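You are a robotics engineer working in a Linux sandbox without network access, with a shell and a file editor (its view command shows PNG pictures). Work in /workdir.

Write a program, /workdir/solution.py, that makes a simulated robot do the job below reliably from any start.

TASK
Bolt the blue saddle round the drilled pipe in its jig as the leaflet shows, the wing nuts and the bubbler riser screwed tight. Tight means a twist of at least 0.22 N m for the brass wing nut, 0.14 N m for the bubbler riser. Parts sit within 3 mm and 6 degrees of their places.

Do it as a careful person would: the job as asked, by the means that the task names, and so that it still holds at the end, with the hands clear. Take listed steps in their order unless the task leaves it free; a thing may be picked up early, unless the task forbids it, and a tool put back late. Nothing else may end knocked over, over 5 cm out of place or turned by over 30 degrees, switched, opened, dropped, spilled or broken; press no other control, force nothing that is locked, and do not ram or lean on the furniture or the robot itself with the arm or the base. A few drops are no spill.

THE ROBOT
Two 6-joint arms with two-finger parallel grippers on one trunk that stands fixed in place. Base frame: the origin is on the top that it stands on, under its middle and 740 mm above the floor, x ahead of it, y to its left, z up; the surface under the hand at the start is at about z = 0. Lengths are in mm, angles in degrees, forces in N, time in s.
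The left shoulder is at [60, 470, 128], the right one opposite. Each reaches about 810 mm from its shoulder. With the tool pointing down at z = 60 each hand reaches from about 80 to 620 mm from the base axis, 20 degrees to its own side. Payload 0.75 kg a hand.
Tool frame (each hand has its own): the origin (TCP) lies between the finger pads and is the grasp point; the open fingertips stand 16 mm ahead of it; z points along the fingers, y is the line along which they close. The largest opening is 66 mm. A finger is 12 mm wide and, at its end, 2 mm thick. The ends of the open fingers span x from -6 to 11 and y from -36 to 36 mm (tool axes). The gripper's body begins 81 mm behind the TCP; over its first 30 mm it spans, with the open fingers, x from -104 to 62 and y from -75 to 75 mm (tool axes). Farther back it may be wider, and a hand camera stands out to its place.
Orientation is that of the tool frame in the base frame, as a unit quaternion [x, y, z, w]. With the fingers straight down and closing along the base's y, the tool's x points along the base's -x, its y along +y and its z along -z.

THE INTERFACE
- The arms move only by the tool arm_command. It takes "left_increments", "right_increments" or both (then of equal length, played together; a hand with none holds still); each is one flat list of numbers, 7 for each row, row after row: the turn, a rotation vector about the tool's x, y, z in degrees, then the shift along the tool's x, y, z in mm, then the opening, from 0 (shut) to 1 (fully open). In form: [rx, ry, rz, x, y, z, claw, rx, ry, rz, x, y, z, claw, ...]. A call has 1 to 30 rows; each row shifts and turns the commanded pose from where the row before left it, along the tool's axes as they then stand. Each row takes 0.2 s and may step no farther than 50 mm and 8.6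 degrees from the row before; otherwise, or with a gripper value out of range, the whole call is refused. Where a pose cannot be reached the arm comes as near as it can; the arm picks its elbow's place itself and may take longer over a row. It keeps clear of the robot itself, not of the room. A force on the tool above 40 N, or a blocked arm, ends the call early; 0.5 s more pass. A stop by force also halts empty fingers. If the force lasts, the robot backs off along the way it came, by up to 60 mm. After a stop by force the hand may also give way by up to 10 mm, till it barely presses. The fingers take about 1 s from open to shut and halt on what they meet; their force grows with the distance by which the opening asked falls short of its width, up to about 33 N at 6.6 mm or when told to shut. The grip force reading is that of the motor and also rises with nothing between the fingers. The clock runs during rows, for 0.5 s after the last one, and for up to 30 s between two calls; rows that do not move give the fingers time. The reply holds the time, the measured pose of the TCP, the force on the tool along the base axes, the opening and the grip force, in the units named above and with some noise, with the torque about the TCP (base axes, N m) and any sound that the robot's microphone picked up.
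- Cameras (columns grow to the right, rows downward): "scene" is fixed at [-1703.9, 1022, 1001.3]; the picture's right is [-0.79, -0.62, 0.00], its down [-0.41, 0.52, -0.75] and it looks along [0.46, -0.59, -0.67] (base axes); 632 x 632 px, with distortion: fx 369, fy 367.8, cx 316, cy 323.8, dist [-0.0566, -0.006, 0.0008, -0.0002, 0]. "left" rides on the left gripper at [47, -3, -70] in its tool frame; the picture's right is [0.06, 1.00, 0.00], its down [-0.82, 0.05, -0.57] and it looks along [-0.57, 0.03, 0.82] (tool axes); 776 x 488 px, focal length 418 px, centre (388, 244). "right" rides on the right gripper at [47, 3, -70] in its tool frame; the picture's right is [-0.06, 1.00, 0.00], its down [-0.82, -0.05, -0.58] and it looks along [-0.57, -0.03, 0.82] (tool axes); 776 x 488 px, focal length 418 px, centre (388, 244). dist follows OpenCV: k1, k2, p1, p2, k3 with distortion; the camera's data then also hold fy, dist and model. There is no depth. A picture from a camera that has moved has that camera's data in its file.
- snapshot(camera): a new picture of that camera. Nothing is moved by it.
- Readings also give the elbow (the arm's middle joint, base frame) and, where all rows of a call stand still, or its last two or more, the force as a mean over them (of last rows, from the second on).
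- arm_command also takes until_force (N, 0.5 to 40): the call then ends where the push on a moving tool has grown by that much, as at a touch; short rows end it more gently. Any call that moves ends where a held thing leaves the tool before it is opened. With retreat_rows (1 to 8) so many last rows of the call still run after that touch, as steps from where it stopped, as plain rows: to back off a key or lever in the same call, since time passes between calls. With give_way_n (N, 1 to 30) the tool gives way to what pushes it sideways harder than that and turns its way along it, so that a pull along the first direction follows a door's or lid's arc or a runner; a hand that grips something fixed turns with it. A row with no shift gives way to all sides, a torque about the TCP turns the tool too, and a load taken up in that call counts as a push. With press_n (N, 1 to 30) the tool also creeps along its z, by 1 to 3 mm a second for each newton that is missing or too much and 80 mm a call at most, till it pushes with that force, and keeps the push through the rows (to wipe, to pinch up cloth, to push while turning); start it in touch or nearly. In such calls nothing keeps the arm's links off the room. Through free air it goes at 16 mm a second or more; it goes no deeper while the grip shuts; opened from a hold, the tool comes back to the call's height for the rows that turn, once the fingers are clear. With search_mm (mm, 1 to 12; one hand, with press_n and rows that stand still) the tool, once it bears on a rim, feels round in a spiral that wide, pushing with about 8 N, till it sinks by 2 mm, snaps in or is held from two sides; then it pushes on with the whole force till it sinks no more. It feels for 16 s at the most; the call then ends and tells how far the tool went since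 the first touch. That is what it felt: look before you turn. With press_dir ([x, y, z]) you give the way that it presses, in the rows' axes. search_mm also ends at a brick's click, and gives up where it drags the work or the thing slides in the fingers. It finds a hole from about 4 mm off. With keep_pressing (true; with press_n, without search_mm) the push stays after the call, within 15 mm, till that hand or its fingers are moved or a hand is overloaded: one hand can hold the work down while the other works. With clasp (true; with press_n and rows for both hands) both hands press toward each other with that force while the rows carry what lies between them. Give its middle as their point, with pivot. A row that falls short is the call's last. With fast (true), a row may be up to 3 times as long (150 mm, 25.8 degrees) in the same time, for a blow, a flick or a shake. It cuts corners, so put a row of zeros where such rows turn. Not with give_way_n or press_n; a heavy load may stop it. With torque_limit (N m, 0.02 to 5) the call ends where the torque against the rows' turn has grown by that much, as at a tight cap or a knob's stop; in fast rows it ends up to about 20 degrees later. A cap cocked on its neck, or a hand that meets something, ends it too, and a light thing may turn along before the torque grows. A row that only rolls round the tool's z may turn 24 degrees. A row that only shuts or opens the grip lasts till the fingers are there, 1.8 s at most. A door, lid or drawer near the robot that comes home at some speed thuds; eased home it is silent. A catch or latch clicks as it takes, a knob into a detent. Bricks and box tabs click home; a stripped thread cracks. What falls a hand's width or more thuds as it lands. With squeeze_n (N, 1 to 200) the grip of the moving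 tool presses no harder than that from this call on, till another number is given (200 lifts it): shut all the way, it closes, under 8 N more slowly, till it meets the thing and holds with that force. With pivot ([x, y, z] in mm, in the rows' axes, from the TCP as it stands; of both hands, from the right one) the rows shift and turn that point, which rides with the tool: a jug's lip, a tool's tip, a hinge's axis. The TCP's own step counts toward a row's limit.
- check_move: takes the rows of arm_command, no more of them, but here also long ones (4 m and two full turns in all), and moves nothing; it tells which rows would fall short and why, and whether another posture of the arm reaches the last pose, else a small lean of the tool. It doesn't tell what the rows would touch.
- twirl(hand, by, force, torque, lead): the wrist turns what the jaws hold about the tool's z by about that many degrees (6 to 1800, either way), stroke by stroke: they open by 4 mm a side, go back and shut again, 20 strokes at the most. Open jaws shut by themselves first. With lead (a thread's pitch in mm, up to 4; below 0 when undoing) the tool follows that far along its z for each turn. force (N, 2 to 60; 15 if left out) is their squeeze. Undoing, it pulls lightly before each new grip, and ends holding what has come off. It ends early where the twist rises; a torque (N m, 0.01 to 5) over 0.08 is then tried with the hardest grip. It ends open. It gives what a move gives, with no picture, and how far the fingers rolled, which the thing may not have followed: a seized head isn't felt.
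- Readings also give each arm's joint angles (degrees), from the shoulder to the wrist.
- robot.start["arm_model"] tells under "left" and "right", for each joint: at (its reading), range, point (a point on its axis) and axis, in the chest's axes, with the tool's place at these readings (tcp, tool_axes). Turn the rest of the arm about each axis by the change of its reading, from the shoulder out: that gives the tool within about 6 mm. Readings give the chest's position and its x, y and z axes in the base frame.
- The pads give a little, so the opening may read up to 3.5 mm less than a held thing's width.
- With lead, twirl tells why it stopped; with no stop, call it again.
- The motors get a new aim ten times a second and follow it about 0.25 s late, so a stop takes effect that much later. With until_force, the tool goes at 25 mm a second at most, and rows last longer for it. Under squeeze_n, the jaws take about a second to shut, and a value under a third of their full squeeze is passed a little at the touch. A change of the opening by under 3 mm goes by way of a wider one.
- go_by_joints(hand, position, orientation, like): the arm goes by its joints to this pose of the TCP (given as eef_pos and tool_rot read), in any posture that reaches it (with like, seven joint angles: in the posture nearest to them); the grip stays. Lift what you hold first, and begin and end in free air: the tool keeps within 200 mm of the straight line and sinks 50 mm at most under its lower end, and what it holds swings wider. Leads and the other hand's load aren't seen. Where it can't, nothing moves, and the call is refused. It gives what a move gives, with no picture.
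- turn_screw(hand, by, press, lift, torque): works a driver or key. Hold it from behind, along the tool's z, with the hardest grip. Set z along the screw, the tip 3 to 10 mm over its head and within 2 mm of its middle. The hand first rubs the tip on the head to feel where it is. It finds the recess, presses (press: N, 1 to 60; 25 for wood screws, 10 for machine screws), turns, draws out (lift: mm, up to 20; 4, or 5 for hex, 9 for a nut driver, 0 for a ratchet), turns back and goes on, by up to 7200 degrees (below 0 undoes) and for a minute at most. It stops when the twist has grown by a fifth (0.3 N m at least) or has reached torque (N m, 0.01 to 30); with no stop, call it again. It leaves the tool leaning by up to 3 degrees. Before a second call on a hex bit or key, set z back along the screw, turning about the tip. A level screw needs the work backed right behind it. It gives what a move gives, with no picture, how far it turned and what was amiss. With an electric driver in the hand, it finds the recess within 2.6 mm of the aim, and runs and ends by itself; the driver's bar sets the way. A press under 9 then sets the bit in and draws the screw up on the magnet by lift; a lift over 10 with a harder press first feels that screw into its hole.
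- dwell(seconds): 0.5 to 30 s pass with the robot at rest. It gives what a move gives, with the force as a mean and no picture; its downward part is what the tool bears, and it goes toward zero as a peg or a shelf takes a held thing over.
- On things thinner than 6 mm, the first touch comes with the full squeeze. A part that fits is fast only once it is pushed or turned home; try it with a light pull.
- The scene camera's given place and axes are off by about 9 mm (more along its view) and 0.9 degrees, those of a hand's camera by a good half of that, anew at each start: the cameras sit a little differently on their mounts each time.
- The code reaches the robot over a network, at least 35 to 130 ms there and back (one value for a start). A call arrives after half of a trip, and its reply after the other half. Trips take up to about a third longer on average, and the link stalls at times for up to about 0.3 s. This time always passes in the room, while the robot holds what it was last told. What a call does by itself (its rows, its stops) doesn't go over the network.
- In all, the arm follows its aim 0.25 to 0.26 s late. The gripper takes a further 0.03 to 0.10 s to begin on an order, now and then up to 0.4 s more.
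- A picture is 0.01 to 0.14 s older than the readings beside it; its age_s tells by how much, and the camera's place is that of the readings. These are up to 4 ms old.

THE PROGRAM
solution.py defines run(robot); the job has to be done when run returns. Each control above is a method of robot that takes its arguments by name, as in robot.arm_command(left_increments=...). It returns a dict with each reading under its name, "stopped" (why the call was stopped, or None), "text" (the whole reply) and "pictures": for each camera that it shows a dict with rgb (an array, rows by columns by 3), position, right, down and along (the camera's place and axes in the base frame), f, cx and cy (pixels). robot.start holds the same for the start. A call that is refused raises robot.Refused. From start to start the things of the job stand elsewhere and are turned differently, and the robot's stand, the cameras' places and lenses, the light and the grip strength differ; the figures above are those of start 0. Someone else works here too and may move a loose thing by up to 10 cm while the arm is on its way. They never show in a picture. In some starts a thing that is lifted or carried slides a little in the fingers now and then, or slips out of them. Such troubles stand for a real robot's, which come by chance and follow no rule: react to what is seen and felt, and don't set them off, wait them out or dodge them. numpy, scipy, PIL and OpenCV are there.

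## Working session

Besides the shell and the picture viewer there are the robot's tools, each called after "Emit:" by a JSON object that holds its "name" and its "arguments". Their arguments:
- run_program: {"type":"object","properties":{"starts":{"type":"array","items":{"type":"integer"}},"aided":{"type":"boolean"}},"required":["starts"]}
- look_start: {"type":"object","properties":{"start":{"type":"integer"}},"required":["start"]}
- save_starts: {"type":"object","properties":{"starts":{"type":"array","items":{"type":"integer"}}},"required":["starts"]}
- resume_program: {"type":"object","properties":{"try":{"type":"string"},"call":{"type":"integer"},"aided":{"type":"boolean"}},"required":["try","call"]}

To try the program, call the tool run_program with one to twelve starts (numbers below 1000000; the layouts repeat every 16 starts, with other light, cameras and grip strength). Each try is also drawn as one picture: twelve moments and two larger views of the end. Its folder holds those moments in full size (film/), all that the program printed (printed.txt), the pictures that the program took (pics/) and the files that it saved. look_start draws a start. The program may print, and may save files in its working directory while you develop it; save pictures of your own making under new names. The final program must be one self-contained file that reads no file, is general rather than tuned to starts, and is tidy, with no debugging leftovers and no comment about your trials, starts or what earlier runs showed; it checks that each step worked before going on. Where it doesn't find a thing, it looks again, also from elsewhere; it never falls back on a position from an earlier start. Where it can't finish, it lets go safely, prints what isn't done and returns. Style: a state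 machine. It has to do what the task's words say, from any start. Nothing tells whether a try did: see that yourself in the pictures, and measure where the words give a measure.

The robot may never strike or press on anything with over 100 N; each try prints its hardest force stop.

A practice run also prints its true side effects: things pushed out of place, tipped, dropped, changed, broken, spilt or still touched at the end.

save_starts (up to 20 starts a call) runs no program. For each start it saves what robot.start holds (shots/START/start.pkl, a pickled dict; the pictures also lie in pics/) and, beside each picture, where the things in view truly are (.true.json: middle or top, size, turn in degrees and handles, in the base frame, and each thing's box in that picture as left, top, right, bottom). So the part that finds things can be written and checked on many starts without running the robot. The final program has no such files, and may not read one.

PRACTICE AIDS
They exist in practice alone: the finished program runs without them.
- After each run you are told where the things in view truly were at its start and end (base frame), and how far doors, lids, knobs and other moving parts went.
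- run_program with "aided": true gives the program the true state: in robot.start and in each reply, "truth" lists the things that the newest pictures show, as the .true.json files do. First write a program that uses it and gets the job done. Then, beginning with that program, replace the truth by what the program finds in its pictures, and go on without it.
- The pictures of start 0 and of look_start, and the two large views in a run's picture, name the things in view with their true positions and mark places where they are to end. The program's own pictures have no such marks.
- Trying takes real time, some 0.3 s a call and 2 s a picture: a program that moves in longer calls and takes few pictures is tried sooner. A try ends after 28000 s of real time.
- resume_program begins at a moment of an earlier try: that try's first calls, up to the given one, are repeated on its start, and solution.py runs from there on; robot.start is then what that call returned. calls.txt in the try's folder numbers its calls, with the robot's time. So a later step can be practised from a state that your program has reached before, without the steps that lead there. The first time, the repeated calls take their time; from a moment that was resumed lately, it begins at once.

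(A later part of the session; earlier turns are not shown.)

```bash
cd /workdir && ls && wc -l src/* && cat dev/build.py
```

```text
dev
keep
pics
runs
shots
solution.py
src
start0
v
  121 src/a_geom.py
  100 src/b_mesh.py
  201 src/c_view.py
   26 src/d_kin.py
  221 src/e_arm.py
   81 src/f_models.py
  109 src/g_calib.py
  175 src/h_kinds.py
  179 src/i_find.py
  126 src/j_room.py
  345 src/k_hand.py
  206 src/z_job.py
 1890 total
import glob,sys,pickle,base64,zlib
"""build.py final | dev [files] [run@call]"""
parts=[open(f).read().strip('\n') for f in sorted(glob.glob('/workdir/src/*.py'))]
s='\n\n\n'.join(parts)+'\n'
if sys.argv[1]=='final': s=''.join(l for l in s.splitlines(True) if not l.rstrip().endswith('#dbg'))
else:
    for f in sys.argv[2:]:
        if '@' in f:
            run,call=f.split('@');st=pickle.load(open(f'/workdir/runs/{run}/states.pkl','rb'))[int(call)]
            s+=f"\nCALL0={call}\nSTATE={base64.b64encode(zlib.compress(st[1])).decode()!r}\n";print('state',st[0])
        else: s+='\n\n'+open(f).read()
    s+=open('/workdir/dev/wrap.py').read()
compile(s,'solution.py','exec')
open('/workdir/solution.py','w').write(s)
```

```bash
cd /workdir && cat src/z_job.py
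```

```text
# ---------------------------------------------------------------- the job, as a state machine

SURVEY = [(50, 190, 330, -8, 0), (80, 210, 310, 0, 0), (78, 340, 310, 0, 0), (60, 440, 310, 15, 0), (38, 380, 310, 0, 0),
          (40, 380, 310, 0, 90), (10, 380, 310, 0, 90), (-20, 320, 310, 0, 90), (-30, 200, 310, 0, 90),
          (25, 200, 310, 0, 40), (0, 300, 310, 0, -40), (-5, 440, 310, 15, -160), (50, 380, 310, 0, -160)]
TOUR = [(200, -110, 0, 0), (220, -60, 15, -10), (280, 10, 25, 15), (230, 45, -15, 0), (170, 80, -5, -20),
        (220, 110, 15, 0), (200, 170, 0, 10)]
BENCH = (40, 570, -670, 200)
STOCK = {PIPES: 1, OUTLETS: 1, LOWERS: 1, RACKS: 1, RISERS: 1, GROMMETS: 1, NUTS: 2, BOLTS: 2, WASHERS: 2}


class Job:
    """Each state does its work and returns the next state."""

    def __init__(self, robot):
        self.robot, self.hand = robot, Hand(robot)
        self.steps = leaflet_steps()
        self.step = self.trouble = self.last_seen = None
        self.setbacks, self.overview = 0, []

    def run(self, state):
        while state:
            print('>>', state.__name__, self.step and self.step.kind.name, self.hand.arm.reply['time_s'])  #dbg
            try:
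                state = state()
            except Trouble as trouble:
                print('TROUBLE', trouble)  #dbg
                self.trouble, self.setbacks = trouble, self.setbacks + 1
                self.last_seen = trouble.point if isinstance(trouble, Gone) else self.last_seen
                state = self.recover if self.setbacks < 12 else self.give_up

    def sweep(self):
        pictures = []
        for view in SURVEY:
            self.hand.move(radial(*view), claw=FULL_OPENING)
            pictures.append(self.hand.arm.look())
        self.overview = pictures[:]
        return pictures

    def take_in(self, pictures, kind, area=BENCH, fallen=False):
        """Add the things of a kind that are not known yet. Tells whether there were any."""
        things = self.hand.things
        missing = STOCK.get(kind, 1) - sum(thing.kind is kind for thing in things)
        found = search(pictures, kind, things, area, missing, fallen) if missing else []
        missing and print('  found', kind.name, [(six(t.pose), round(t.merit, 2)) for t in found])  #dbg
        things += found
        return bool(found)

    # ---- states

    def park_left(self):
        """The left arm is not needed; it goes out of the way."""
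        start, shoulder = self.robot.start, SHOULDER[:2] * [1, -1]
        at, axes = np.array(start["left_eef_pos"]), Rotation.from_quat(start["left_tool_rot"]).as_matrix()
        if at[1] < shoulder[1] - 70:
            rows = []
            for goal in (np.r_[shoulder + 380 * unit(at[:2] - shoulder), 290], np.r_[shoulder + [340, 0], 290]):
                count = int(norm(goal - at) / 45) + 1
                rows += [0, 0, 0, *((goal - at) @ axes / count).tolist(), 1] * count
                at = goal
            self.robot.arm_command(left_increments=rows)
        return self.survey

    def survey(self):
        """Calibrate at the jig, and find what stands on the bench."""
        hand = self.hand
        arm, calibration = hand.arm, hand.calibration
        arm.resync()
        hand.move(raised(arm, arm.tool, 310 - arm.tool[2, 3]), claw=FULL_OPENING)
        pictures = self.sweep()
        calibration.see_fingers([pictures[0], pictures[9]])
        if not any(calibration.spot_jig(pictures[i], hand.jig.pose[:2, 3]) for i in (0, 9, 12, 1)):
            raise Trouble("the jig is not to be seen")
        for picture in pictures:
            arm.register(picture)
            calibration.see_jig(picture)
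        hand.move_jig()
        for picture in pictures:
            arm.register(picture)
        hand.things += [hand.jig, spot_leaflet(pictures, (530, -200)), spot_leaflet(pictures, (400, -880))]
        for view in TOUR:
            tool = viewpoint(apply(hand.jig.pose, [0, 0, 30]), *view)
            if np.isfinite(awkwardness(arm, tool, tool) + Space(hand.things).crowding(tool, FULL_OPENING)):
                hand.travel(tool)
                pictures.append(hand.look())
        for picture in pictures:
            arm.register(picture)
        print(calibration.x, [(six(t.pose), t.merit) for t in hand.things[3:]])  #dbg
        for kind in STOCK:
            self.take_in(pictures, kind)
        cradles = [Thing(CRADLE, pose(*t.pose[:2, 3], rz=yaw_of(t.pose)), CRADLES)
                   for t in hand.things if t.kind is PIPES and t.pose[2, 3] > 21]
        hand.things += cradles
        self.take_in(pictures, CRADLES)
        for kind in STOCK:
            self.take_in(pictures, kind, fallen=True)
        return self.choose

    def choose(self):
        """Go on with the first step that is not done. Both wing nuts are started before they are run down in turns."""
        step = next((step for step in self.steps if not step.part), None)
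        slack = [other for other in self.steps if other.part and other.twist and not other.tight]
        if slack and not (step and step.kind is slack[0].kind):
            step = max(slack, key=lambda other: other.height)
        checkpoint('choose ' + (step.kind.name if step else ''), self)  #dbg
        if step is not self.step:
            self.step, self.setbacks, self.last_seen = step, 0, None
        return self.finish if not step else self.tighten if step.part else self.fetch

    def find(self):
        """Look for the step's part: first round the place where it was last, then all over the bench."""
        hand, kind = self.hand, self.step.kind
        if self.last_seen is not None:
            (x, y), self.last_seen = self.last_seen[:2], None
            if self.take_in(hand.look_at(np.array([x, y, 10]), 280, 3), kind, (x - 135, x + 135, y - 135, y + 135), True):
                return self.fetch
        hand.travel(radial(*SURVEY[0]), FULL_OPENING)
        pictures = self.sweep()
        if self.take_in(pictures, kind) or self.take_in(pictures, kind, fallen=True):
            return self.fetch
        raise Trouble(f"no {kind.name} is to be seen")

    def fetch(self):
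        """Take up a part for the step; if no grip can bring it straight to its seat, take it to set it down anew."""
        hand, step = self.hand, self.step
        loose = [thing for thing in hand.things if thing.kind is step.kind and thing.seat is None]
        if not loose or self.last_seen is not None:
            return self.find
        seat = hand.jig.pose @ step.seat
        thing = min(loose, key=lambda thing: norm(thing.middle - seat[:3, 3]))
        arm, space, grips = hand.arm, Space(hand.others(thing)), thing.grips()
        if step.pitch:
            grip = choose_grip(arm, space, thing, [grip for grip in grips if grip.straight], lambda grip: 0)
        else:
            goals = step.kind.twins(pose(z=step.release) @ seat)
            grip = choose_grip(arm, space, thing, grips, lambda grip: choose_goal(arm, space, goals, grip, inv(grip.tool))[1])
        if grip:
            hand.pick(thing, grip)
            return self.fit
        spot = free_spot(self.overview, hand.others(thing))
        grip = choose_grip(arm, space, thing, grips, lambda grip: choose_rest(arm, space, step.kind, spot, grip, inv(grip.tool))[1])
        if not grip:
            raise hand.lose(thing, "can't be gripped where it lies")
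        hand.pick(thing, grip)
        return self.set_down

    def set_down(self):
        hand, part = self.hand, self.hand.load
        hand.set_down(free_spot(self.overview, hand.others()))
        hand.things.remove(part)
        self.last_seen, self.setbacks = part.middle, self.setbacks + 1
        return self.find if self.setbacks < 12 else self.give_up

    def fit(self):
        hand, step, part = self.hand, self.step, self.hand.load
        hand.insert(step)
        part.seat = inv(hand.jig.pose) @ part.pose
        part.seat = part.seat if step.pitch else frame(step.aim()[:3, 3], pose(rz=yaw_of(part.seat)))
        step.part = part
        hand.move_jig()
        hand.let_go()
        return self.check

    def check(self):
        """See that the part sits in its place, and how the parts sit on which later ones are centred."""
        hand, step, part = self.hand, self.step, self.step.part
        picture = hand.look()
        hand.inspect(step, picture)
        if not step.sits_well():
            step.part = part.seat = None
            raise Trouble(f"the {step.kind.name} sits badly")
        for base in {later.base for later in self.steps if later.base and later.base.part and not later.part} - {step}:
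            hand.update(base, hand.measure(base, [picture]), 0.45)
        return self.choose

    def tighten(self):
        hand, step = self.hand, self.step
        before = step.height
        (hand.wind_nut if step.kind is NUTS else hand.wind_riser)(step)
        if not step.tight and step.height < -5:
            raise Trouble(f"the {step.kind.name} does not get tight")
        if step.height < before - 0.8:
            for other in self.steps:
                other.tight &= other is step or other.kind is not step.kind
        return self.choose

    def recover(self):
        """Get the hand clear of things again after a trouble. A part that won't go in is set down and gripped anew."""
        hand, arm = self.hand, self.hand.arm
        if not hand.load:
            arm.send([], min(arm.opening + 6, FULL_OPENING), hold=1)
        arm.move(raised(arm, arm.tool, 50), step=12)
        arm.resync()
        hand.confirm()
        return self.set_down if hand.load else self.check if self.step and self.step.part and not self.step.twist else self.choose

    def give_up(self):
        print("Not done:", ", ".join(step.kind.name for step in self.steps if not step.part), "-", self.trouble)

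    def finish(self):
        self.hand.move(raised(self.hand.arm, self.hand.arm.tool, 80))


def run(robot):
    job = Job(robot)
    job.run(job.park_left)
```

```bash
cd /workdir && cat src/k_hand.py
```

```text
# ---------------------------------------------------------------- handling things

HOPS = [(0, 0), (0, 0), (0.8, 0), (-0.8, 0), (0, 0.8), (0, -0.8), (1.2, 1.2), (-1.2, -1.2), (1.2, -1.2), (-1.2, 1.2)]
WRIST_END = 160.0


class Gone(Trouble):
    """The part is not where it should be; it was last near a point."""

    def __init__(self, reason, point):
        super().__init__(reason)
        self.point = point


class Hand:
    """The arm with its eye, what it knows of the bench, and what it holds."""

    def __init__(self, robot):
        self.robot, self.arm = robot, Arm(robot)
        self.calibration = Calibration(self.arm)
        self.jig = Thing(JIG, pose(300, -200))
        self.things = [Thing(TURRET, pose(*SHOULDER[:2])), Thing(MAST, pose())]
        self.load = self.grip = self.hold = None

    def others(self, thing=None):
        return [other for other in self.things if other is not thing and other is not self.load]

    def lose(self, thing, reason):
        self.things.remove(thing)
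        return Gone(f"the {thing.kind.name} {reason}", thing.middle)

    # ---- moving and looking

    def confirm(self, went=True):
        """After a move: the arm was not stopped, and the load is still between the fingers."""
        if self.load:
            self.load.pose = self.arm.tool @ self.hold
            if self.arm.opening < 0.5 * self.grip.width - 1.5:
                load, self.load = self.load, None
                raise self.lose(load, "is not in the hand")
        if not went:
            raise Trouble("the arm was stopped")

    def travel(self, goal, claw=None):
        arm = self.arm
        solids = hand_solids(round(max(claw or 0, arm.opening))) + ([self.load.mesh.box.moved(self.hold)] if self.load else [])
        self.confirm(arm.follow(route(arm, Space(self.others()), goal, solids), claw, fast=True))

    def move(self, *goals, **how):
        self.confirm(self.arm.move(*goals, **how))

    def look(self):
        """A picture; where it shows the jig, it also keeps the calibration fresh."""
        picture = self.arm.look()
        self.confirm()
        if norm(picture.camera[:2, 3] - self.jig.pose[:2, 3]) < 170:
            screens = [t.body(picture) for t in self.things if t.kind and norm(t.middle - self.jig.pose[:3, 3]) < 220]
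            self.calibration.see_jig(picture, screens)
            self.move_jig()
        return picture

    def look_at(self, point, distance, count):
        """Pictures of a point from several sides."""
        azimuth = np.degrees(np.arctan2(*(point[:2] - SHOULDER[:2])[::-1]))
        space, pictures = Space(self.others()), []
        for spin in (0, 70, -70, 140, -140, 35, -35):
            tools = [pose(*point, rz=azimuth) @ pose(ry=-pitch) @ viewpoint((0, 0, 0), distance, spin)
                     for pitch in range(-10, 41, 10)]
            tool, cost = cheapest(tools, lambda t: awkwardness(self.arm, t, t), lambda t: space.crowding(t, FULL_OPENING))
            if len(pictures) < count and cost < 15:
                self.travel(tool, FULL_OPENING)
                pictures.append(self.look())
        return pictures

    def move_jig(self):
        """What is fitted goes with the jig."""
        self.jig.pose = self.calibration.jig
        for thing in self.things:
            if thing.seat is not None:
                thing.pose = self.jig.pose @ thing.seat

    # ---- taking and leaving

    def pick(self, thing, grip):
        """Take a thing up."""
        arm, pictures = self.arm, []
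        self.travel(thing.pose @ grip.tool @ pose(z=-HOVER), FULL_OPENING)
        for back, claw in ((16, max(grip.opening, 45)), (2, grip.opening)):
            pictures.append(self.look())
            lean = 1 if lean_of(thing.pose) < 1.5 else 4
            seen = refine(pictures, thing, (3, 3, 1, lean, lean, 8), self.others(thing), (8, 6, 4, 2.5, 1.5, 1, 1))
            print('  pick', back, round(seen.merit, 2), seen.last.round(2), gap(seen.pose, thing.pose))  #dbg
            if seen.merit < 0.4 or seen.last < 0.25:
                raise self.lose(thing, "is not where it was")
            thing.pose = seen.pose
            self.move(thing.pose @ grip.tool @ pose(z=-back), claw=claw, step=15)
        arm.line_up(grip.pad, apply(thing.pose, grip.point), 0, 0.9 if thing.kind.size < 30 else 1.5, 0.8, 8)
        if Space(self.others(thing)).gaps(pose(z=-2.4) @ thing.pose @ grip.tool, hand_solids(grip.width)[:2]).min() < 0.5:
            arm.sink(2, grip.pad)
        print('  settled', gap(arm.tool, thing.pose @ grip.tool))  #dbg
        arm.send([], 0, hold=2)
        print('  shut', arm.opening, arm.reply['right_finger_force'], gap(arm.tool, thing.pose @ grip.tool))  #dbg
        hold = inv(arm.tool) @ thing.pose
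        self.load, self.grip, self.hold = thing, grip, pose(y=-apply(hold, grip.point)[1]) @ hold
        self.confirm()
        self.move(pose(z=30) @ arm.tool, step=10)
        self.see_load(self.look(), (1.5, 0.3, 0.4, 1.5, 3, 5))

    def see_load(self, picture, sigmas=(0.25, 0.2, 1.5, 1, 3, 3)):
        """Measure how the load sits between the fingers; it may have slid or swung."""
        kind, pad = self.load.kind, pose(*self.grip.pad)

        def fitted(hold, sigmas):
            return refine([picture], Thing(kind.mesh, picture.tool @ hold, kind), sigmas, (), (6, 4, 2.5, 1.5, 1, 1),
                          picture.tool @ pad)

        seen, to_camera = fitted(self.hold, sigmas), inv(self.arm.mount)
        if seen.merit < 0.5:
            shifts = grid(about(9, 0.7), [0], about(9, 0.7)) @ to_camera[:3, :3].T
            ranking = []
            for angle in about(36, 6):
                swung = to_camera @ pad @ pose(ry=angle) @ inv(pad) @ self.hold
                ranking.append(Outline(picture, kind.mesh, swung, spacing=6).search([swung], shifts, 4))
            ranking.sort(key=lambda entry: -entry[1])
            other = max((fitted(self.arm.mount @ slid, (1.5, 0.3, 1.5, 1.5, 4, 5)) for slid, _ in ranking[:2]), key=lambda t: t.merit)
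            print('  slid?', round(seen.merit, 2), round(other.merit, 2), gap(inv(picture.tool) @ other.pose, self.hold))  #dbg
            seen = other if other.merit > seen.merit + 0.08 else seen
        print('  load', round(seen.merit, 2), self.arm.opening, gap(inv(picture.tool) @ seen.pose, self.hold))  #dbg
        if seen.merit > 0.35:
            self.hold, self.load.pose = inv(picture.tool) @ seen.pose, seen.pose

    def let_go(self):
        """Open a little, draw back along the fingers, and open fully."""
        arm = self.arm
        self.load = None
        arm.send([], min(self.grip.width + 7, FULL_OPENING), hold=2)
        self.move(arm.tool @ pose(z=-25), step=8)
        self.move(raised(arm, arm.tool, 25), claw=FULL_OPENING, step=10, hold=1)

    def set_down(self, spot):
        """Leave the load on a free spot of the table, as nearly upright as the grip allows."""
        def goal():
            place = choose_rest(self.arm, Space(self.others()), self.load.kind, spot, self.grip, self.hold)[0]
            if place is None:
                raise Trouble(f"the {self.load.kind.name} can't be set down as it is held")
            print('  rest', six(place), lean_of(place))  #dbg
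            return place

        place, before = goal(), self.hold
        self.travel(pose(z=25) @ place @ inv(self.hold))
        self.see_load(self.look())
        if norm(gap(self.hold, before)) > 5:
            place = goal()
            self.travel(pose(z=25) @ place @ inv(self.hold))
        self.move(pose(z=4) @ place @ inv(self.hold), step=8)
        self.move(pose(z=-TOUCH) @ place @ inv(self.hold), step=2, learn=False)
        self.let_go()

    # ---- fitting a part

    def measure(self, step, pictures, place=None, loosen=1.0):
        """The step's part, fitted to the pictures. The outlet rocks, so it is not trusted to hide what lies on it."""
        part = step.part
        place = part.pose if place is None else place
        screens = [t for t in self.things if t is not part and (t.kind is not OUTLETS or part.kind is BOLTS)]
        return refine(pictures, Thing(part.mesh, place, part.kind), loosen * step.play, screens,
                      (8, 6, 4, 2.5, 1.5, 1, 1), place @ pose(*part.kind.middle))

    def update(self, step, seen, least):
        """Take over a measurement of a fitted part if it is good enough, and tell whether it was."""
        print('  seated', step.kind.name, round(seen.merit, 2), round(seen.support, 2), gap(seen.pose, step.part.pose), six(inv(self.jig.pose) @ seen.pose), truth(step.kind.name.split()[-1]))  #dbg
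        if seen.merit > least:
            step.part.pose, step.part.seat = seen.pose, inv(self.jig.pose) @ seen.pose
        return seen.merit > least

    def inspect(self, step, picture):
        """Measure how the step's part sits; if the picture doesn't show that, look from other sides."""
        if self.update(step, self.measure(step, [picture]), 0.45):
            return
        part = step.part
        pictures = [picture, *self.look_at(part.middle, 170, 2)]
        place = turned_to_hole(pictures, part).pose if part.kind is PIPES else part.pose
        guesses = [pose(z=z) @ place for z in np.linspace(0, step.entry - step.height, 4)]
        if not self.update(step, max((self.measure(step, pictures, g, 3) for g in guesses), key=lambda t: t.merit), 0.3):
            step.part = None
            raise self.lose(part, "is not in its place")

    def choose_seat(self, step):
        """The seat in the jig's frame, turned as suits the load, and the height at which the fingers must let go."""
        seat, space = self.jig.pose @ step.aim(), Space(self.others())
        if step.pitch:
            return inv(self.jig.pose) @ helix(self.arm, seat, self.hold, -WRIST_END, [0])[0] @ self.hold, step.release
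        for release in step.release + np.arange(4):
            goal = choose_goal(self.arm, space, step.kind.twins(pose(z=release) @ seat), self.grip, self.hold)[0]
            if goal is not None:
                return pose(z=-release) @ inv(self.jig.pose) @ goal, release
        raise Trouble(f"the {step.kind.name} can't be fitted as it is held")

    def insert(self, step):
        """Bring the load over its seat and feel it in."""
        arm = self.arm
        seat, release = self.choose_seat(step)

        def over(height):
            return pose(z=height) @ self.jig.pose @ seat @ inv(self.hold)

        def height():
            print('      at', gap(arm.tool @ self.hold, self.jig.pose @ seat), arm.reply['right_wrist_force'])  #dbg
            return (arm.tool @ self.hold)[2, 3] - seat[2, 3]

        self.travel(over(step.entry + 30))
        picture = self.look()
        self.see_load(picture)
        if step.base:
            self.update(step.base, self.measure(step.base, [picture]), 0.45)
        seat, release = self.choose_seat(step)
        if norm(gap(over(0), arm.tool)[3:]) > 12:
            self.travel(over(step.entry + 30))
        for hop in HOPS:
            self.move(over(step.entry + 5), step=8)
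            self.see_load(self.look())
            print('  hop', hop, 'jig', self.calibration.support)  #dbg
            self.move(over(step.entry + 2.5), step=8)
            point = self.hold[:3, 3]
            arm.line_up(point, apply(self.jig.pose, seat[:3, 3] + [*hop, step.entry]), 2, 0.4)
            self.confirm()
            for depth in (3.5, 6):
                self.confirm(arm.sink(height() - step.entry + depth, point))
                if height() < step.entry - 2.9 and not step.pitch:
                    break
            if step.pitch:
                if height() < step.entry - 0.5 and self.start_thread(step, seat, height()):
                    return
            elif height() < step.entry - 2.9:
                for level in (*np.arange(step.entry - 9, release + 2, -6), release or -2):
                    self.move(over(level), step=2, learn=False)
                    if height() > level + 5:
                        break
                if height() < release + 2.5:
                    self.see_load(self.look())
                    if height() < release + 3 and lean_of(self.load.pose) < 8 + 2 * step.play[3]:
                        return
        raise Trouble(f"the {step.kind.name} does not go in")

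    # ---- threads

    def drive(self, step, axis, hold, height, end, torque, fast=False):
        """Turn a part inward, until the wrist stands at end or the torque is met. Tells whether it went all the way."""
        start = self.arm.q[5]
        wrists = steps_to(start, end, 24 if fast else 8.2)
        poses = helix(self.arm, axis, hold, wrists, height - step.pitch * (wrists - start) / 360)
        went = self.arm.follow(poses, learn=False, torque_limit=torque, fast=fast)
        print('    drive', went, round(height, 1), round(self.arm.q[5], 1), self.arm.reply['right_wrist_torque'], self.arm.reply['right_wrist_force'], gap(self.arm.tool @ hold, axis)[:3], self.arm.opening)  #dbg
        self.confirm(went or "torque" in str(self.arm.reply["stopped"]))
        return went

    def start_thread(self, step, seat, height):
        """Press the load on and give it its first turn. If the thread doesn't take, turn it back."""
        arm, axis = self.arm, self.jig.pose @ seat
        went = self.drive(step, axis, self.hold, height - 3.5, WRIST_END, 0.15)
        height = (arm.tool @ self.hold)[2, 3] - seat[2, 3]
        if went and height < step.entry - 2.2:
            return True
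        wrists = steps_to(arm.q[5], -WRIST_END - 5, 16)
        self.confirm(arm.follow(helix(arm, axis, self.hold, wrists, np.linspace(height, height + 2, len(wrists))),
                                learn=False, fast=True))
        return False

    def twist_home(self, step, axis, hold, height):
        """Turn on by small steps until the wrist bears well over the twist that is asked. Tells whether it did."""
        arm = self.arm
        for wrist in np.arange(arm.q[5] + 4, WRIST_END + 10, 4):
            self.confirm(arm.follow(helix(arm, axis, hold, [wrist], height), hold=2, learn=False))
            print('    twist', round(wrist, 1), round(arm.q[5], 1), arm.reply['right_wrist_torque'], arm.opening, arm.reply['right_finger_force'])  #dbg
            if arm.reply["right_wrist_torque"][2] > 1.5 * step.twist + 0.1:
                return True
        return False

    def wind_nut(self, step):
        """Push a wing nut round by some half turns, with the fingers as a fork between its wings."""
        arm, nut = self.arm, step.part
        fork, gap_width, play, lift, end = inv(pose(z=14.5) @ DOWN @ pose(-3, 0, -FINGERTIP)), 16, 43, 13, 125

        def over(wrists, heights):
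            return helix(arm, self.jig.pose @ step.aim(), fork, wrists, heights)

        def between_wings():
            return wrap(arm.joints(pose(*nut.pose[:3, 3], rz=yaw_of(nut.pose)) @ inv(fork))[5] + 75, 180) - 75

        expected = step.height
        self.travel(over([between_wings()], expected + 24)[0], 34)
        self.inspect(step, self.look())
        height, start = step.height, between_wings()
        if height > max(expected + 2, step.release - 1.5):
            step.part = nut.seat = None
            raise Trouble("the wing nut has not taken its thread")
        self.move(over([start], height + lift + 2)[0], claw=gap_width, hold=1)
        way_in = []
        for _ in range(int(np.clip(round(2 * height / step.pitch), 2, 5))):
            self.confirm(arm.follow(way_in + over(start, height + np.array([5, 0])), learn=False, fast=True))
            if (arm.tool @ fork)[2, 3] > step.seat[2, 3] + height + 5:
                raise Trouble("the fingers did not get between the wings")
            axis = self.jig.pose @ step.aim()
            step.tight = (not self.drive(step, axis, fork, height, end, step.twist, fast=height > 2)
                          and self.twist_home(step, axis, fork, height - 0.5))
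            wrist = arm.q[5]
            height -= step.pitch * (wrist - play - start) / 360
            nut.seat = inv(self.jig.pose) @ over([wrist - play], height)[0] @ fork
            self.move_jig()
            way_out = over(wrist - np.array([20, 30, 35, 35]), height + np.array([0, 7, lift, lift]))
            if wrist < end - 5 or step.tight:
                arm.follow(way_out[:1], gap_width + 3, learn=False)
                break
            start = wrist - play - 180
            way_in = way_out + over([*steps_to(wrist - 35, start, 24), start], height + lift)
        self.confirm(arm.follow(way_out + [pose(z=12) @ way_out[-1]], learn=False, fast=True))
        if step.tight:
            arm.resync()

    def wind_riser(self, step):
        """Screw the riser in by its head, gripping it anew for each turn."""
        arm, grip = self.arm, Grip(RISERS.handles[0], RISERS.handles[0].depths[0], 0, 0, 0)
        hold = inv(grip.tool)

        def over(wrists, heights):
            return helix(arm, self.jig.pose @ step.aim(), hold, wrists, heights)

        self.travel(over([-WRIST_END], step.height + HOVER)[0], FULL_OPENING)
        self.inspect(step, self.look())
        height = step.height
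        self.move(over([-WRIST_END], height)[0], claw=grip.opening, step=12)
        for _ in range(int(np.clip(round(height / step.pitch) + 2, 2, 4))):
            arm.send([], 0, hold=1)
            axis = self.jig.pose @ step.aim()
            step.tight = (not self.drive(step, axis, hold, height - 1, WRIST_END, step.twist, fast=height > 6)
                          and self.twist_home(step, axis, hold, height - 1.5))
            height -= step.pitch * (arm.q[5] + WRIST_END) / 360
            step.part.seat[2, 3] = step.seat[2, 3] + height
            arm.send([], grip.opening, hold=1)
            if step.tight:
                break
            self.confirm(arm.follow(over(steps_to(arm.q[5], -WRIST_END, 24), height), learn=False, fast=True))
        self.move_jig()
        self.move(pose(z=HOVER) @ arm.tool, step=12)
        arm.resync()
```

```bash
cd /workdir && cat src/a_geom.py src/d_kin.py src/e_arm.py
```

```text
import heapq
from functools import cache, cached_property

import cv2
import numpy as np
from scipy.spatial import ConvexHull
from scipy.spatial.transform import Rotation


# ---------------------------------------------------------------- geometry (mm, degrees)

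def turn(vector):
    return cv2.Rodrigues(np.radians(np.asarray(vector, float)))[0]


def turn_of(matrix):
    return Rotation.from_matrix(matrix[:3, :3]).as_rotvec(degrees=True)


def pose(x=0.0, y=0.0, z=0.0, rx=0.0, ry=0.0, rz=0.0):
    """A shift with a turn given as a rotation vector."""
    out = np.eye(4)
    out[:3, :3] = turn([rx, ry, rz])
    out[:3, 3] = x, y, z
    return out


def frame(position, axes):
    out = np.eye(4)
    out[:3, :3] = axes[:3, :3]
    out[:3, 3] = position
    return out


def inv(t):
    return frame(-t[:3, :3].T @ t[:3, 3], t[:3, :3].T)


def apply(t, points):
    return np.asarray(points, float) @ t[:3, :3].T + t[:3, 3]


def six(t):
    return np.r_[t[:3, 3], turn_of(t)]


def nudged(t, step):
    """t shifted and turned about its own origin, along the axes of its parent."""
    return frame(t[:3, 3] + step[:3], turn(step[3:6]) @ t[:3, :3])


def gap(a, b):
    """The step with which nudged() takes b to a."""
    return np.r_[a[:3, 3] - b[:3, 3], turn_of(a[:3, :3] @ b[:3, :3].T)]


def yaw_of(t):
    return np.degrees(np.arctan2(t[1, 0] - t[0, 1], t[0, 0] + t[1, 1]))


def lean_of(t):
    return np.degrees(np.arccos(np.clip(t[2, 2], -1, 1)))


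def wrap(angle, period=360.0):
    return (angle + period / 2) % period - period / 2


def norm(v):
    return np.linalg.norm(v, axis=-1)


def unit(v):
    return v / np.maximum(norm(v), 1e-9)[..., None]


def swing_to(a, b):
    """The least turn, as a rotation vector, that takes direction a to direction b."""
    axis = np.cross(a, b)
    return np.degrees(np.arctan2(norm(axis), np.dot(a, b))) * (unit(axis) if norm(axis) > 1e-9 else np.array([1.0, 0, 0]))


def grid(*axes):
    return np.stack(np.meshgrid(*axes, indexing="ij"), -1).reshape(-1, len(axes))


def about(span, step):
    """Evenly spaced numbers from -span to span."""
    return step * np.arange(-int(span / step), int(span / step) + 1)


def precision(*sigmas):
    return np.diag(1 / np.concatenate([np.atleast_1d(s) for s in sigmas]).astype(float) ** 2)


def slopes(function, x, step=1e-3):
    """A function's value and its Jacobian."""
    value = function(x)
    return value, np.stack([(function(x + d) - value) / step for d in step * np.eye(len(x))], -1)


def angle_between(a, b):
    return np.degrees(np.arccos(np.clip((unit(a) * unit(b)).sum(-1), -1, 1)))


def steps_to(start, end, step):
    """Evenly spaced numbers after start, up to end."""
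    return np.linspace(start, end, 2 + int(abs(end - start) / step))[1:]


def cheapest(options, *costs):
    """The option with the least sum of costs, and that sum. Later costs are worked out only where they can matter."""
    heap = [(0.0, i, 0) for i in range(len(options))]
    while heap:
        total, i, stage = heapq.heappop(heap)
        if stage == len(costs):
            return options[i], total
        total += costs[stage](options[i])
        if np.isfinite(total):
            heapq.heappush(heap, (total, i, stage + 1))
    return None, np.inf
# ---------------------------------------------------------------- the right arm's kinematics

SHOULDER = np.array([60.0, -470.0, 128.0])
UPPER_ARM, FOREARM, HAND = np.array([60.0, 0.0, 300.0]), 300.0, 200.0
JOINT_LOW = np.array([-175.0, -104.0, 2.0, -175.0, -105.0, -175.0])
JOINT_HIGH = np.array([175.0, 70.0, 178.0, 175.0, 126.0, 175.0])
CAMERA_MOUNT = pose(47.3, 2.8, -69.95, -26.88, -28.45, 90.24)


def forward(q):
    return (pose(*SHOULDER, rz=q[0]) @ pose(ry=q[1]) @ pose(*UPPER_ARM, ry=q[2]) @ pose(z=FOREARM, rz=q[3])
            @ pose(ry=q[4]) @ pose(z=HAND, rz=q[5]))


def joints_for(tool):
    """Elbow-up joint angles for a tool pose; beyond its reach, those of the stretched arm."""
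    wrist = tool[:3, 3] - HAND * tool[:3, 2] - SHOULDER
    upper, span = norm(UPPER_ARM), norm(wrist)
    swing = np.degrees(np.arctan2(wrist[1], wrist[0]))
    dip = np.degrees(np.arctan2(norm(wrist[:2]), wrist[2]))
    at_shoulder, at_wrist = (np.degrees(np.arccos(np.clip((a * a + span * span - b * b) / (2 * a * span), -1, 1)))
                             for a, b in ((upper, FOREARM), (FOREARM, upper)))
    lift = dip - at_shoulder - np.degrees(np.arctan2(UPPER_ARM[0], UPPER_ARM[2]))
    rest = (turn([0, 0, swing]) @ turn([0, dip + at_wrist, 0])).T @ tool[:3, :3]
    return np.r_[swing, lift, dip + at_wrist - lift, np.degrees(
        [np.arctan2(rest[1, 2], rest[0, 2]), np.arccos(np.clip(rest[2, 2], -1, 1)), np.arctan2(rest[2, 1], -rest[2, 0])])]
# ---------------------------------------------------------------- the arm

FULL_OPENING, FINGERTIP, PAD_X = 66.0, 16.0, 2.5
DOWN = np.diag([-1.0, 1.0, -1.0, 1.0])


class Trouble(Exception):
    """A step did not work out."""


def finger_solids(opening):
    """Both fingers in the tool frame: the tapered blades first, then their knuckles."""
    blades, knuckles = [], []
    for side in (-1, 1):
        rings = []
        for z, back, front, inner, outer in ((-42.0, -22.6, 20.1, 5.9, 27.4), (15.95, -1.2, 8.9, -0.1, 1.3)):
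            y0, y1 = sorted(side * (opening / 2 + y) for y in (inner, outer))
            rings.append([(back, y0, z), (front, y0, z), (front, y1, z), (back, y1, z)])
        blades.append(Solid(rings, lines={0: 0.0}))
        knuckles.append(block(-25, 25.5, side * (opening / 2 + 6), side * (opening / 2 + 45), -55, -42, trust=0))
    return blades + knuckles


@cache
def hand_solids(opening):
    """The fingers, their slides, the camera, the gripper's body and the wrist."""
    return finger_solids(opening) + [
        block(-25, 25.5, -opening / 2 - 45, opening / 2 + 45, -81, -55), block(35, 80, -24, 24, -110, -56),
        block(-35, 62, -75, 75, -130, -81), block(-104, 62, -32, 32, -160, -81), block(-45, 45, -45, 45, -250, -160)]


class Arm:
    """The right arm. Poses given to it and taken from it are true ones: the calibration is applied here.

    The joints stick, so each is commanded past its goal by a lead that depends on the way it moves.
    """

    def __init__(self, robot):
        self.robot = robot
        self.offsets, self.mount, self.base = np.zeros(6), CAMERA_MOUNT, np.eye(4)
        camera = self.camera_as_read(robot.start["pictures"]["right"])
        self.bias = (camera @ inv(CAMERA_MOUNT))[:3, 3] - robot.start["right_eef_pos"]
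        self.take(robot.start)
        self.command, self.claw = self.read, self.opening
        self.learned = np.zeros((2, 6))

    @staticmethod
    def camera_as_read(data):
        u, _, v = np.linalg.svd(np.array([data["right"], data["down"], data["along"]], float).T)
        return frame(data["position"], u @ v)

    def take(self, reply):
        self.reply = reply
        self.read = frame(self.bias + reply["right_eef_pos"], Rotation.from_quat(reply["right_tool_rot"]).as_matrix())
        self.opening = reply["right_opening"]

    @property
    def q(self):
        return joints_for(self.read) + self.offsets

    @property
    def tool(self):
        return self.base @ forward(self.q)

    def joints(self, tool):
        return joints_for(inv(self.base) @ tool)

    def look(self):
        data = self.robot.snapshot(camera="right")["pictures"]["right"]
        self.read = self.camera_as_read(data) @ inv(CAMERA_MOUNT)
        return self.develop(data, self.opening)

    def develop(self, data, opening):
        picture = Picture(data)
        picture.q_read = joints_for(self.camera_as_read(data) @ inv(CAMERA_MOUNT))
        picture.opening = opening
        self.register(picture)
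        return picture

    def register(self, picture, margin=4):
        """Give the picture its true pose and mark what the fingers cover."""
        picture.tool = self.base @ forward(picture.q_read + self.offsets)
        picture.camera = picture.tool @ self.mount
        picture.view = inv(picture.camera)
        mask = np.zeros(picture.blind.shape, np.uint8)
        for solid in finger_solids(picture.opening):
            corners = picture.project(apply(inv(self.mount), solid.rings.reshape(-1, 3)))
            cv2.fillConvexPoly(mask, cv2.convexHull(np.rint(corners).astype(np.int32)), 1)
        picture.set_blind(cv2.dilate(mask, cv2.getStructuringElement(cv2.MORPH_ELLIPSE, (2 * margin + 1,) * 2)) > 0)

    def lead(self, q, way):
        reach = (306 * np.sin(np.radians(q[1] + 11.3)) + FOREARM * np.sin(np.radians(q[1] + q[2]))) / 100
        rising = np.array([0.2, 0.0, 0.2, 0.05, 0.05, 0.2]) + self.learned[1]
        falling = np.array([-0.2, min(-0.4, 0.6 - 0.45 * reach), -0.65, -0.05, -0.05, -0.2]) + self.learned[0]
        return np.where(way > 0, rising, falling)

    def path(self, start, goal, step, swing):
        """Evenly spaced poses up to goal; the roll goes the way that stays within the wrist's range."""
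        tip = swing_to(start[:3, 2], goal[:3, 2])
        roll = yaw_of((turn(tip) @ start[:3, :3]).T @ goal[:3, :3])
        wrist = joints_for(goal)[5] - joints_for(start)[5]
        roll = wrist + wrap(roll - wrist)
        shift = goal[:3, 3] - start[:3, 3]
        count = max(1, int(np.ceil(max(norm(shift) / step, np.hypot(norm(tip), roll) / swing))))
        return [frame(start[:3, 3] + k * shift, turn(k * tip) @ start[:3, :3] @ turn([0, 0, k * roll]))
                for k in np.arange(1, count + 1) / count]

    def arc(self, start, goal, step, swing):
        """Poses up to goal with all joints turning evenly."""
        a, b = self.joints(start), self.joints(goal)
        count = 1 + int(max(1.2 * norm(goal[:3, 3] - start[:3, 3]) / step, norm((b - a) * [1, 1, 1, 1, 1, 0.4]) / swing))
        return [self.base @ forward(a + k * (b - a)) for k in np.arange(1, count + 1) / count]

    def strain(self, tool):
        """How awkward a pose is for the arm; infinite if it cannot be held."""
        q = self.joints(tool)
        span = norm(tool[:3, 3] - HAND * tool[:3, 2] - SHOULDER)
        if span > 600 or q[4] < 12 or (q < JOINT_LOW + 4).any() or (q > JOINT_HIGH - 4).any():
            return np.inf
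        return (max(span - 550, 0) / 25) ** 2 + (q[5] / 170) ** 4

    def send(self, commands, claw=None, hold=0, **options):
        """Play commanded poses, given as they would be read."""
        self.claw = self.claw if claw is None else claw
        grip = float(np.clip(self.claw / FULL_OPENING, 0, 1))
        longer = 3 if options.get("fast") else 1
        rows = []
        for command in commands:
            step = six(inv(self.command) @ command)
            pieces = int(max(norm(step[:3]) / 49.0, norm(step[3:]) / 8.4) / longer) + 1
            for k in range(pieces, 0, -1):
                step = six(inv(self.command) @ command) / k
                step = np.r_[step[:3].round(1), step[3:].round(2)]
                rows.append([*step[3:], *step[:3], grip])
                self.command = self.command @ pose(*step)
        rows += [[0.0] * 6 + [grip]] * hold
        for first in range(0, len(rows), 30):
            self.take(self.robot.arm_command(
                right_increments=[float(v) for row in rows[first:first + 30] for v in row], **options))
            if self.reply["stopped"] or "out of reach" in self.reply["text"]:
                self.command = self.read
                return False
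        return True

    def follow(self, poses, claw=None, hold=0, learn=True, slack=0.12, **options):
        """Go through true poses, leading each joint by its friction."""
        at, aim = self.q, joints_for(self.command) + self.offsets
        way, turned_at, commands = np.zeros(6), at, []
        for target in poses:
            q = self.joints(target)
            moving = np.abs(q - at) > slack
            turned_at = np.where(moving & (np.sign(q - at) != way), at, turned_at)
            way, at = np.where(moving, np.sign(q - at), way), np.where(moving, q, at)
            aim = np.where(moving, q + self.lead(q, way), aim)
            commands.append(forward(np.clip(aim - self.offsets, JOINT_LOW + 0.5, JOINT_HIGH - 0.5)))
        done = self.send(commands, claw, hold, **options)
        if done and learn:
            for j in np.flatnonzero(np.abs(at - turned_at) > 0.6):
                miss = np.clip(at[j] - self.q[j], -0.6, 0.6)
                self.learned[:, j] += miss * np.where([way[j] < 0, way[j] > 0], 0.5, 0.15)
            self.learned = np.clip(self.learned, -1.2, 1.2)
        return done

    def move(self, *goals, step=40.0, swing=7.5, **how):
        poses, start = [], self.tool
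        for goal in goals:
            poses += self.path(start, goal, step, swing)
            start = goal
        return self.follow(poses, **how)

    def levers(self, point):
        """Where a point of the tool is, and how it goes for each degree of the three big joints."""
        q = self.q
        return slopes(lambda big: apply(self.base @ forward(np.r_[big, q[3:]]), point), q[:3])

    def idle(self):
        """The command under which no joint is about to slip."""
        q = self.q
        return q + np.r_[(self.lead(q, 1) + self.lead(q, -1))[:3] / 2, 0, 0, 0]

    def creep(self, change, rows=2, **options):
        """Turn some joints by a little, while the others stay stuck where they are."""
        q, way = self.q, np.sign(change)
        aim = joints_for(self.command) + self.offsets
        edge = q + self.lead(q, way) - 0.08 * way
        aim = np.where(way, way * np.maximum(way * aim, way * edge) + change, self.idle())
        step = gap(forward(aim - self.offsets), self.command)
        return self.send([nudged(self.command, step * np.sqrt(k / rows)) for k in range(1, rows + 1)], **options)

    def line_up(self, point, target, above, within, height=0.8, tries=16):
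        """Creep until a point of the tool stands above a target, such that the shoulder alone can take it there."""
        for _ in range(tries):
            at, levers = self.levers(point)
            shear = np.eye(3)
            shear[:2, 2] = -levers[:2, 1] / levers[2, 1]
            miss, levers = shear @ (target - at) + [0, 0, above], shear @ levers
            if norm(miss[:2]) < within and abs(miss[2]) < height:
                return True
            change = np.zeros(6)
            change[[0, 2]] = np.linalg.solve(levers[:2, ::2], miss[:2])
            change[[0, 2]] *= np.abs(change[[0, 2]]) * norm(levers[:2, ::2].T) > 0.65 * within
            rise = miss[2] - levers[2] @ change[:3]
            change[1] = rise / levers[2, 1] * (abs(rise) > 0.7 * height)
            if not self.creep(np.sign(change) * np.clip(0.8 * np.abs(change), 0.05, 1.0)):
                break
        return False

    def sink(self, depth, point, **options):
        """Lower a point of the tool by turning the shoulder alone."""
        return self.creep(np.eye(6)[1] * (0.08 - depth / self.levers(point)[1][2, 1]), 2 + int(abs(depth) / 2), **options)

    def resync(self):
        """Make the commanded pose known again after the robot has changed it. For free air only."""
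        aim = forward(self.idle() - self.offsets)
        try:
            self.take(self.robot.go_by_joints(
                hand="right", position=(aim[:3, 3] - self.bias).tolist(),
                orientation=Rotation.from_matrix(aim[:3, :3]).as_quat().tolist(), like=self.reply["right_joint angles"]))
            self.command = aim
        except self.robot.Refused:
            self.command = self.read
```

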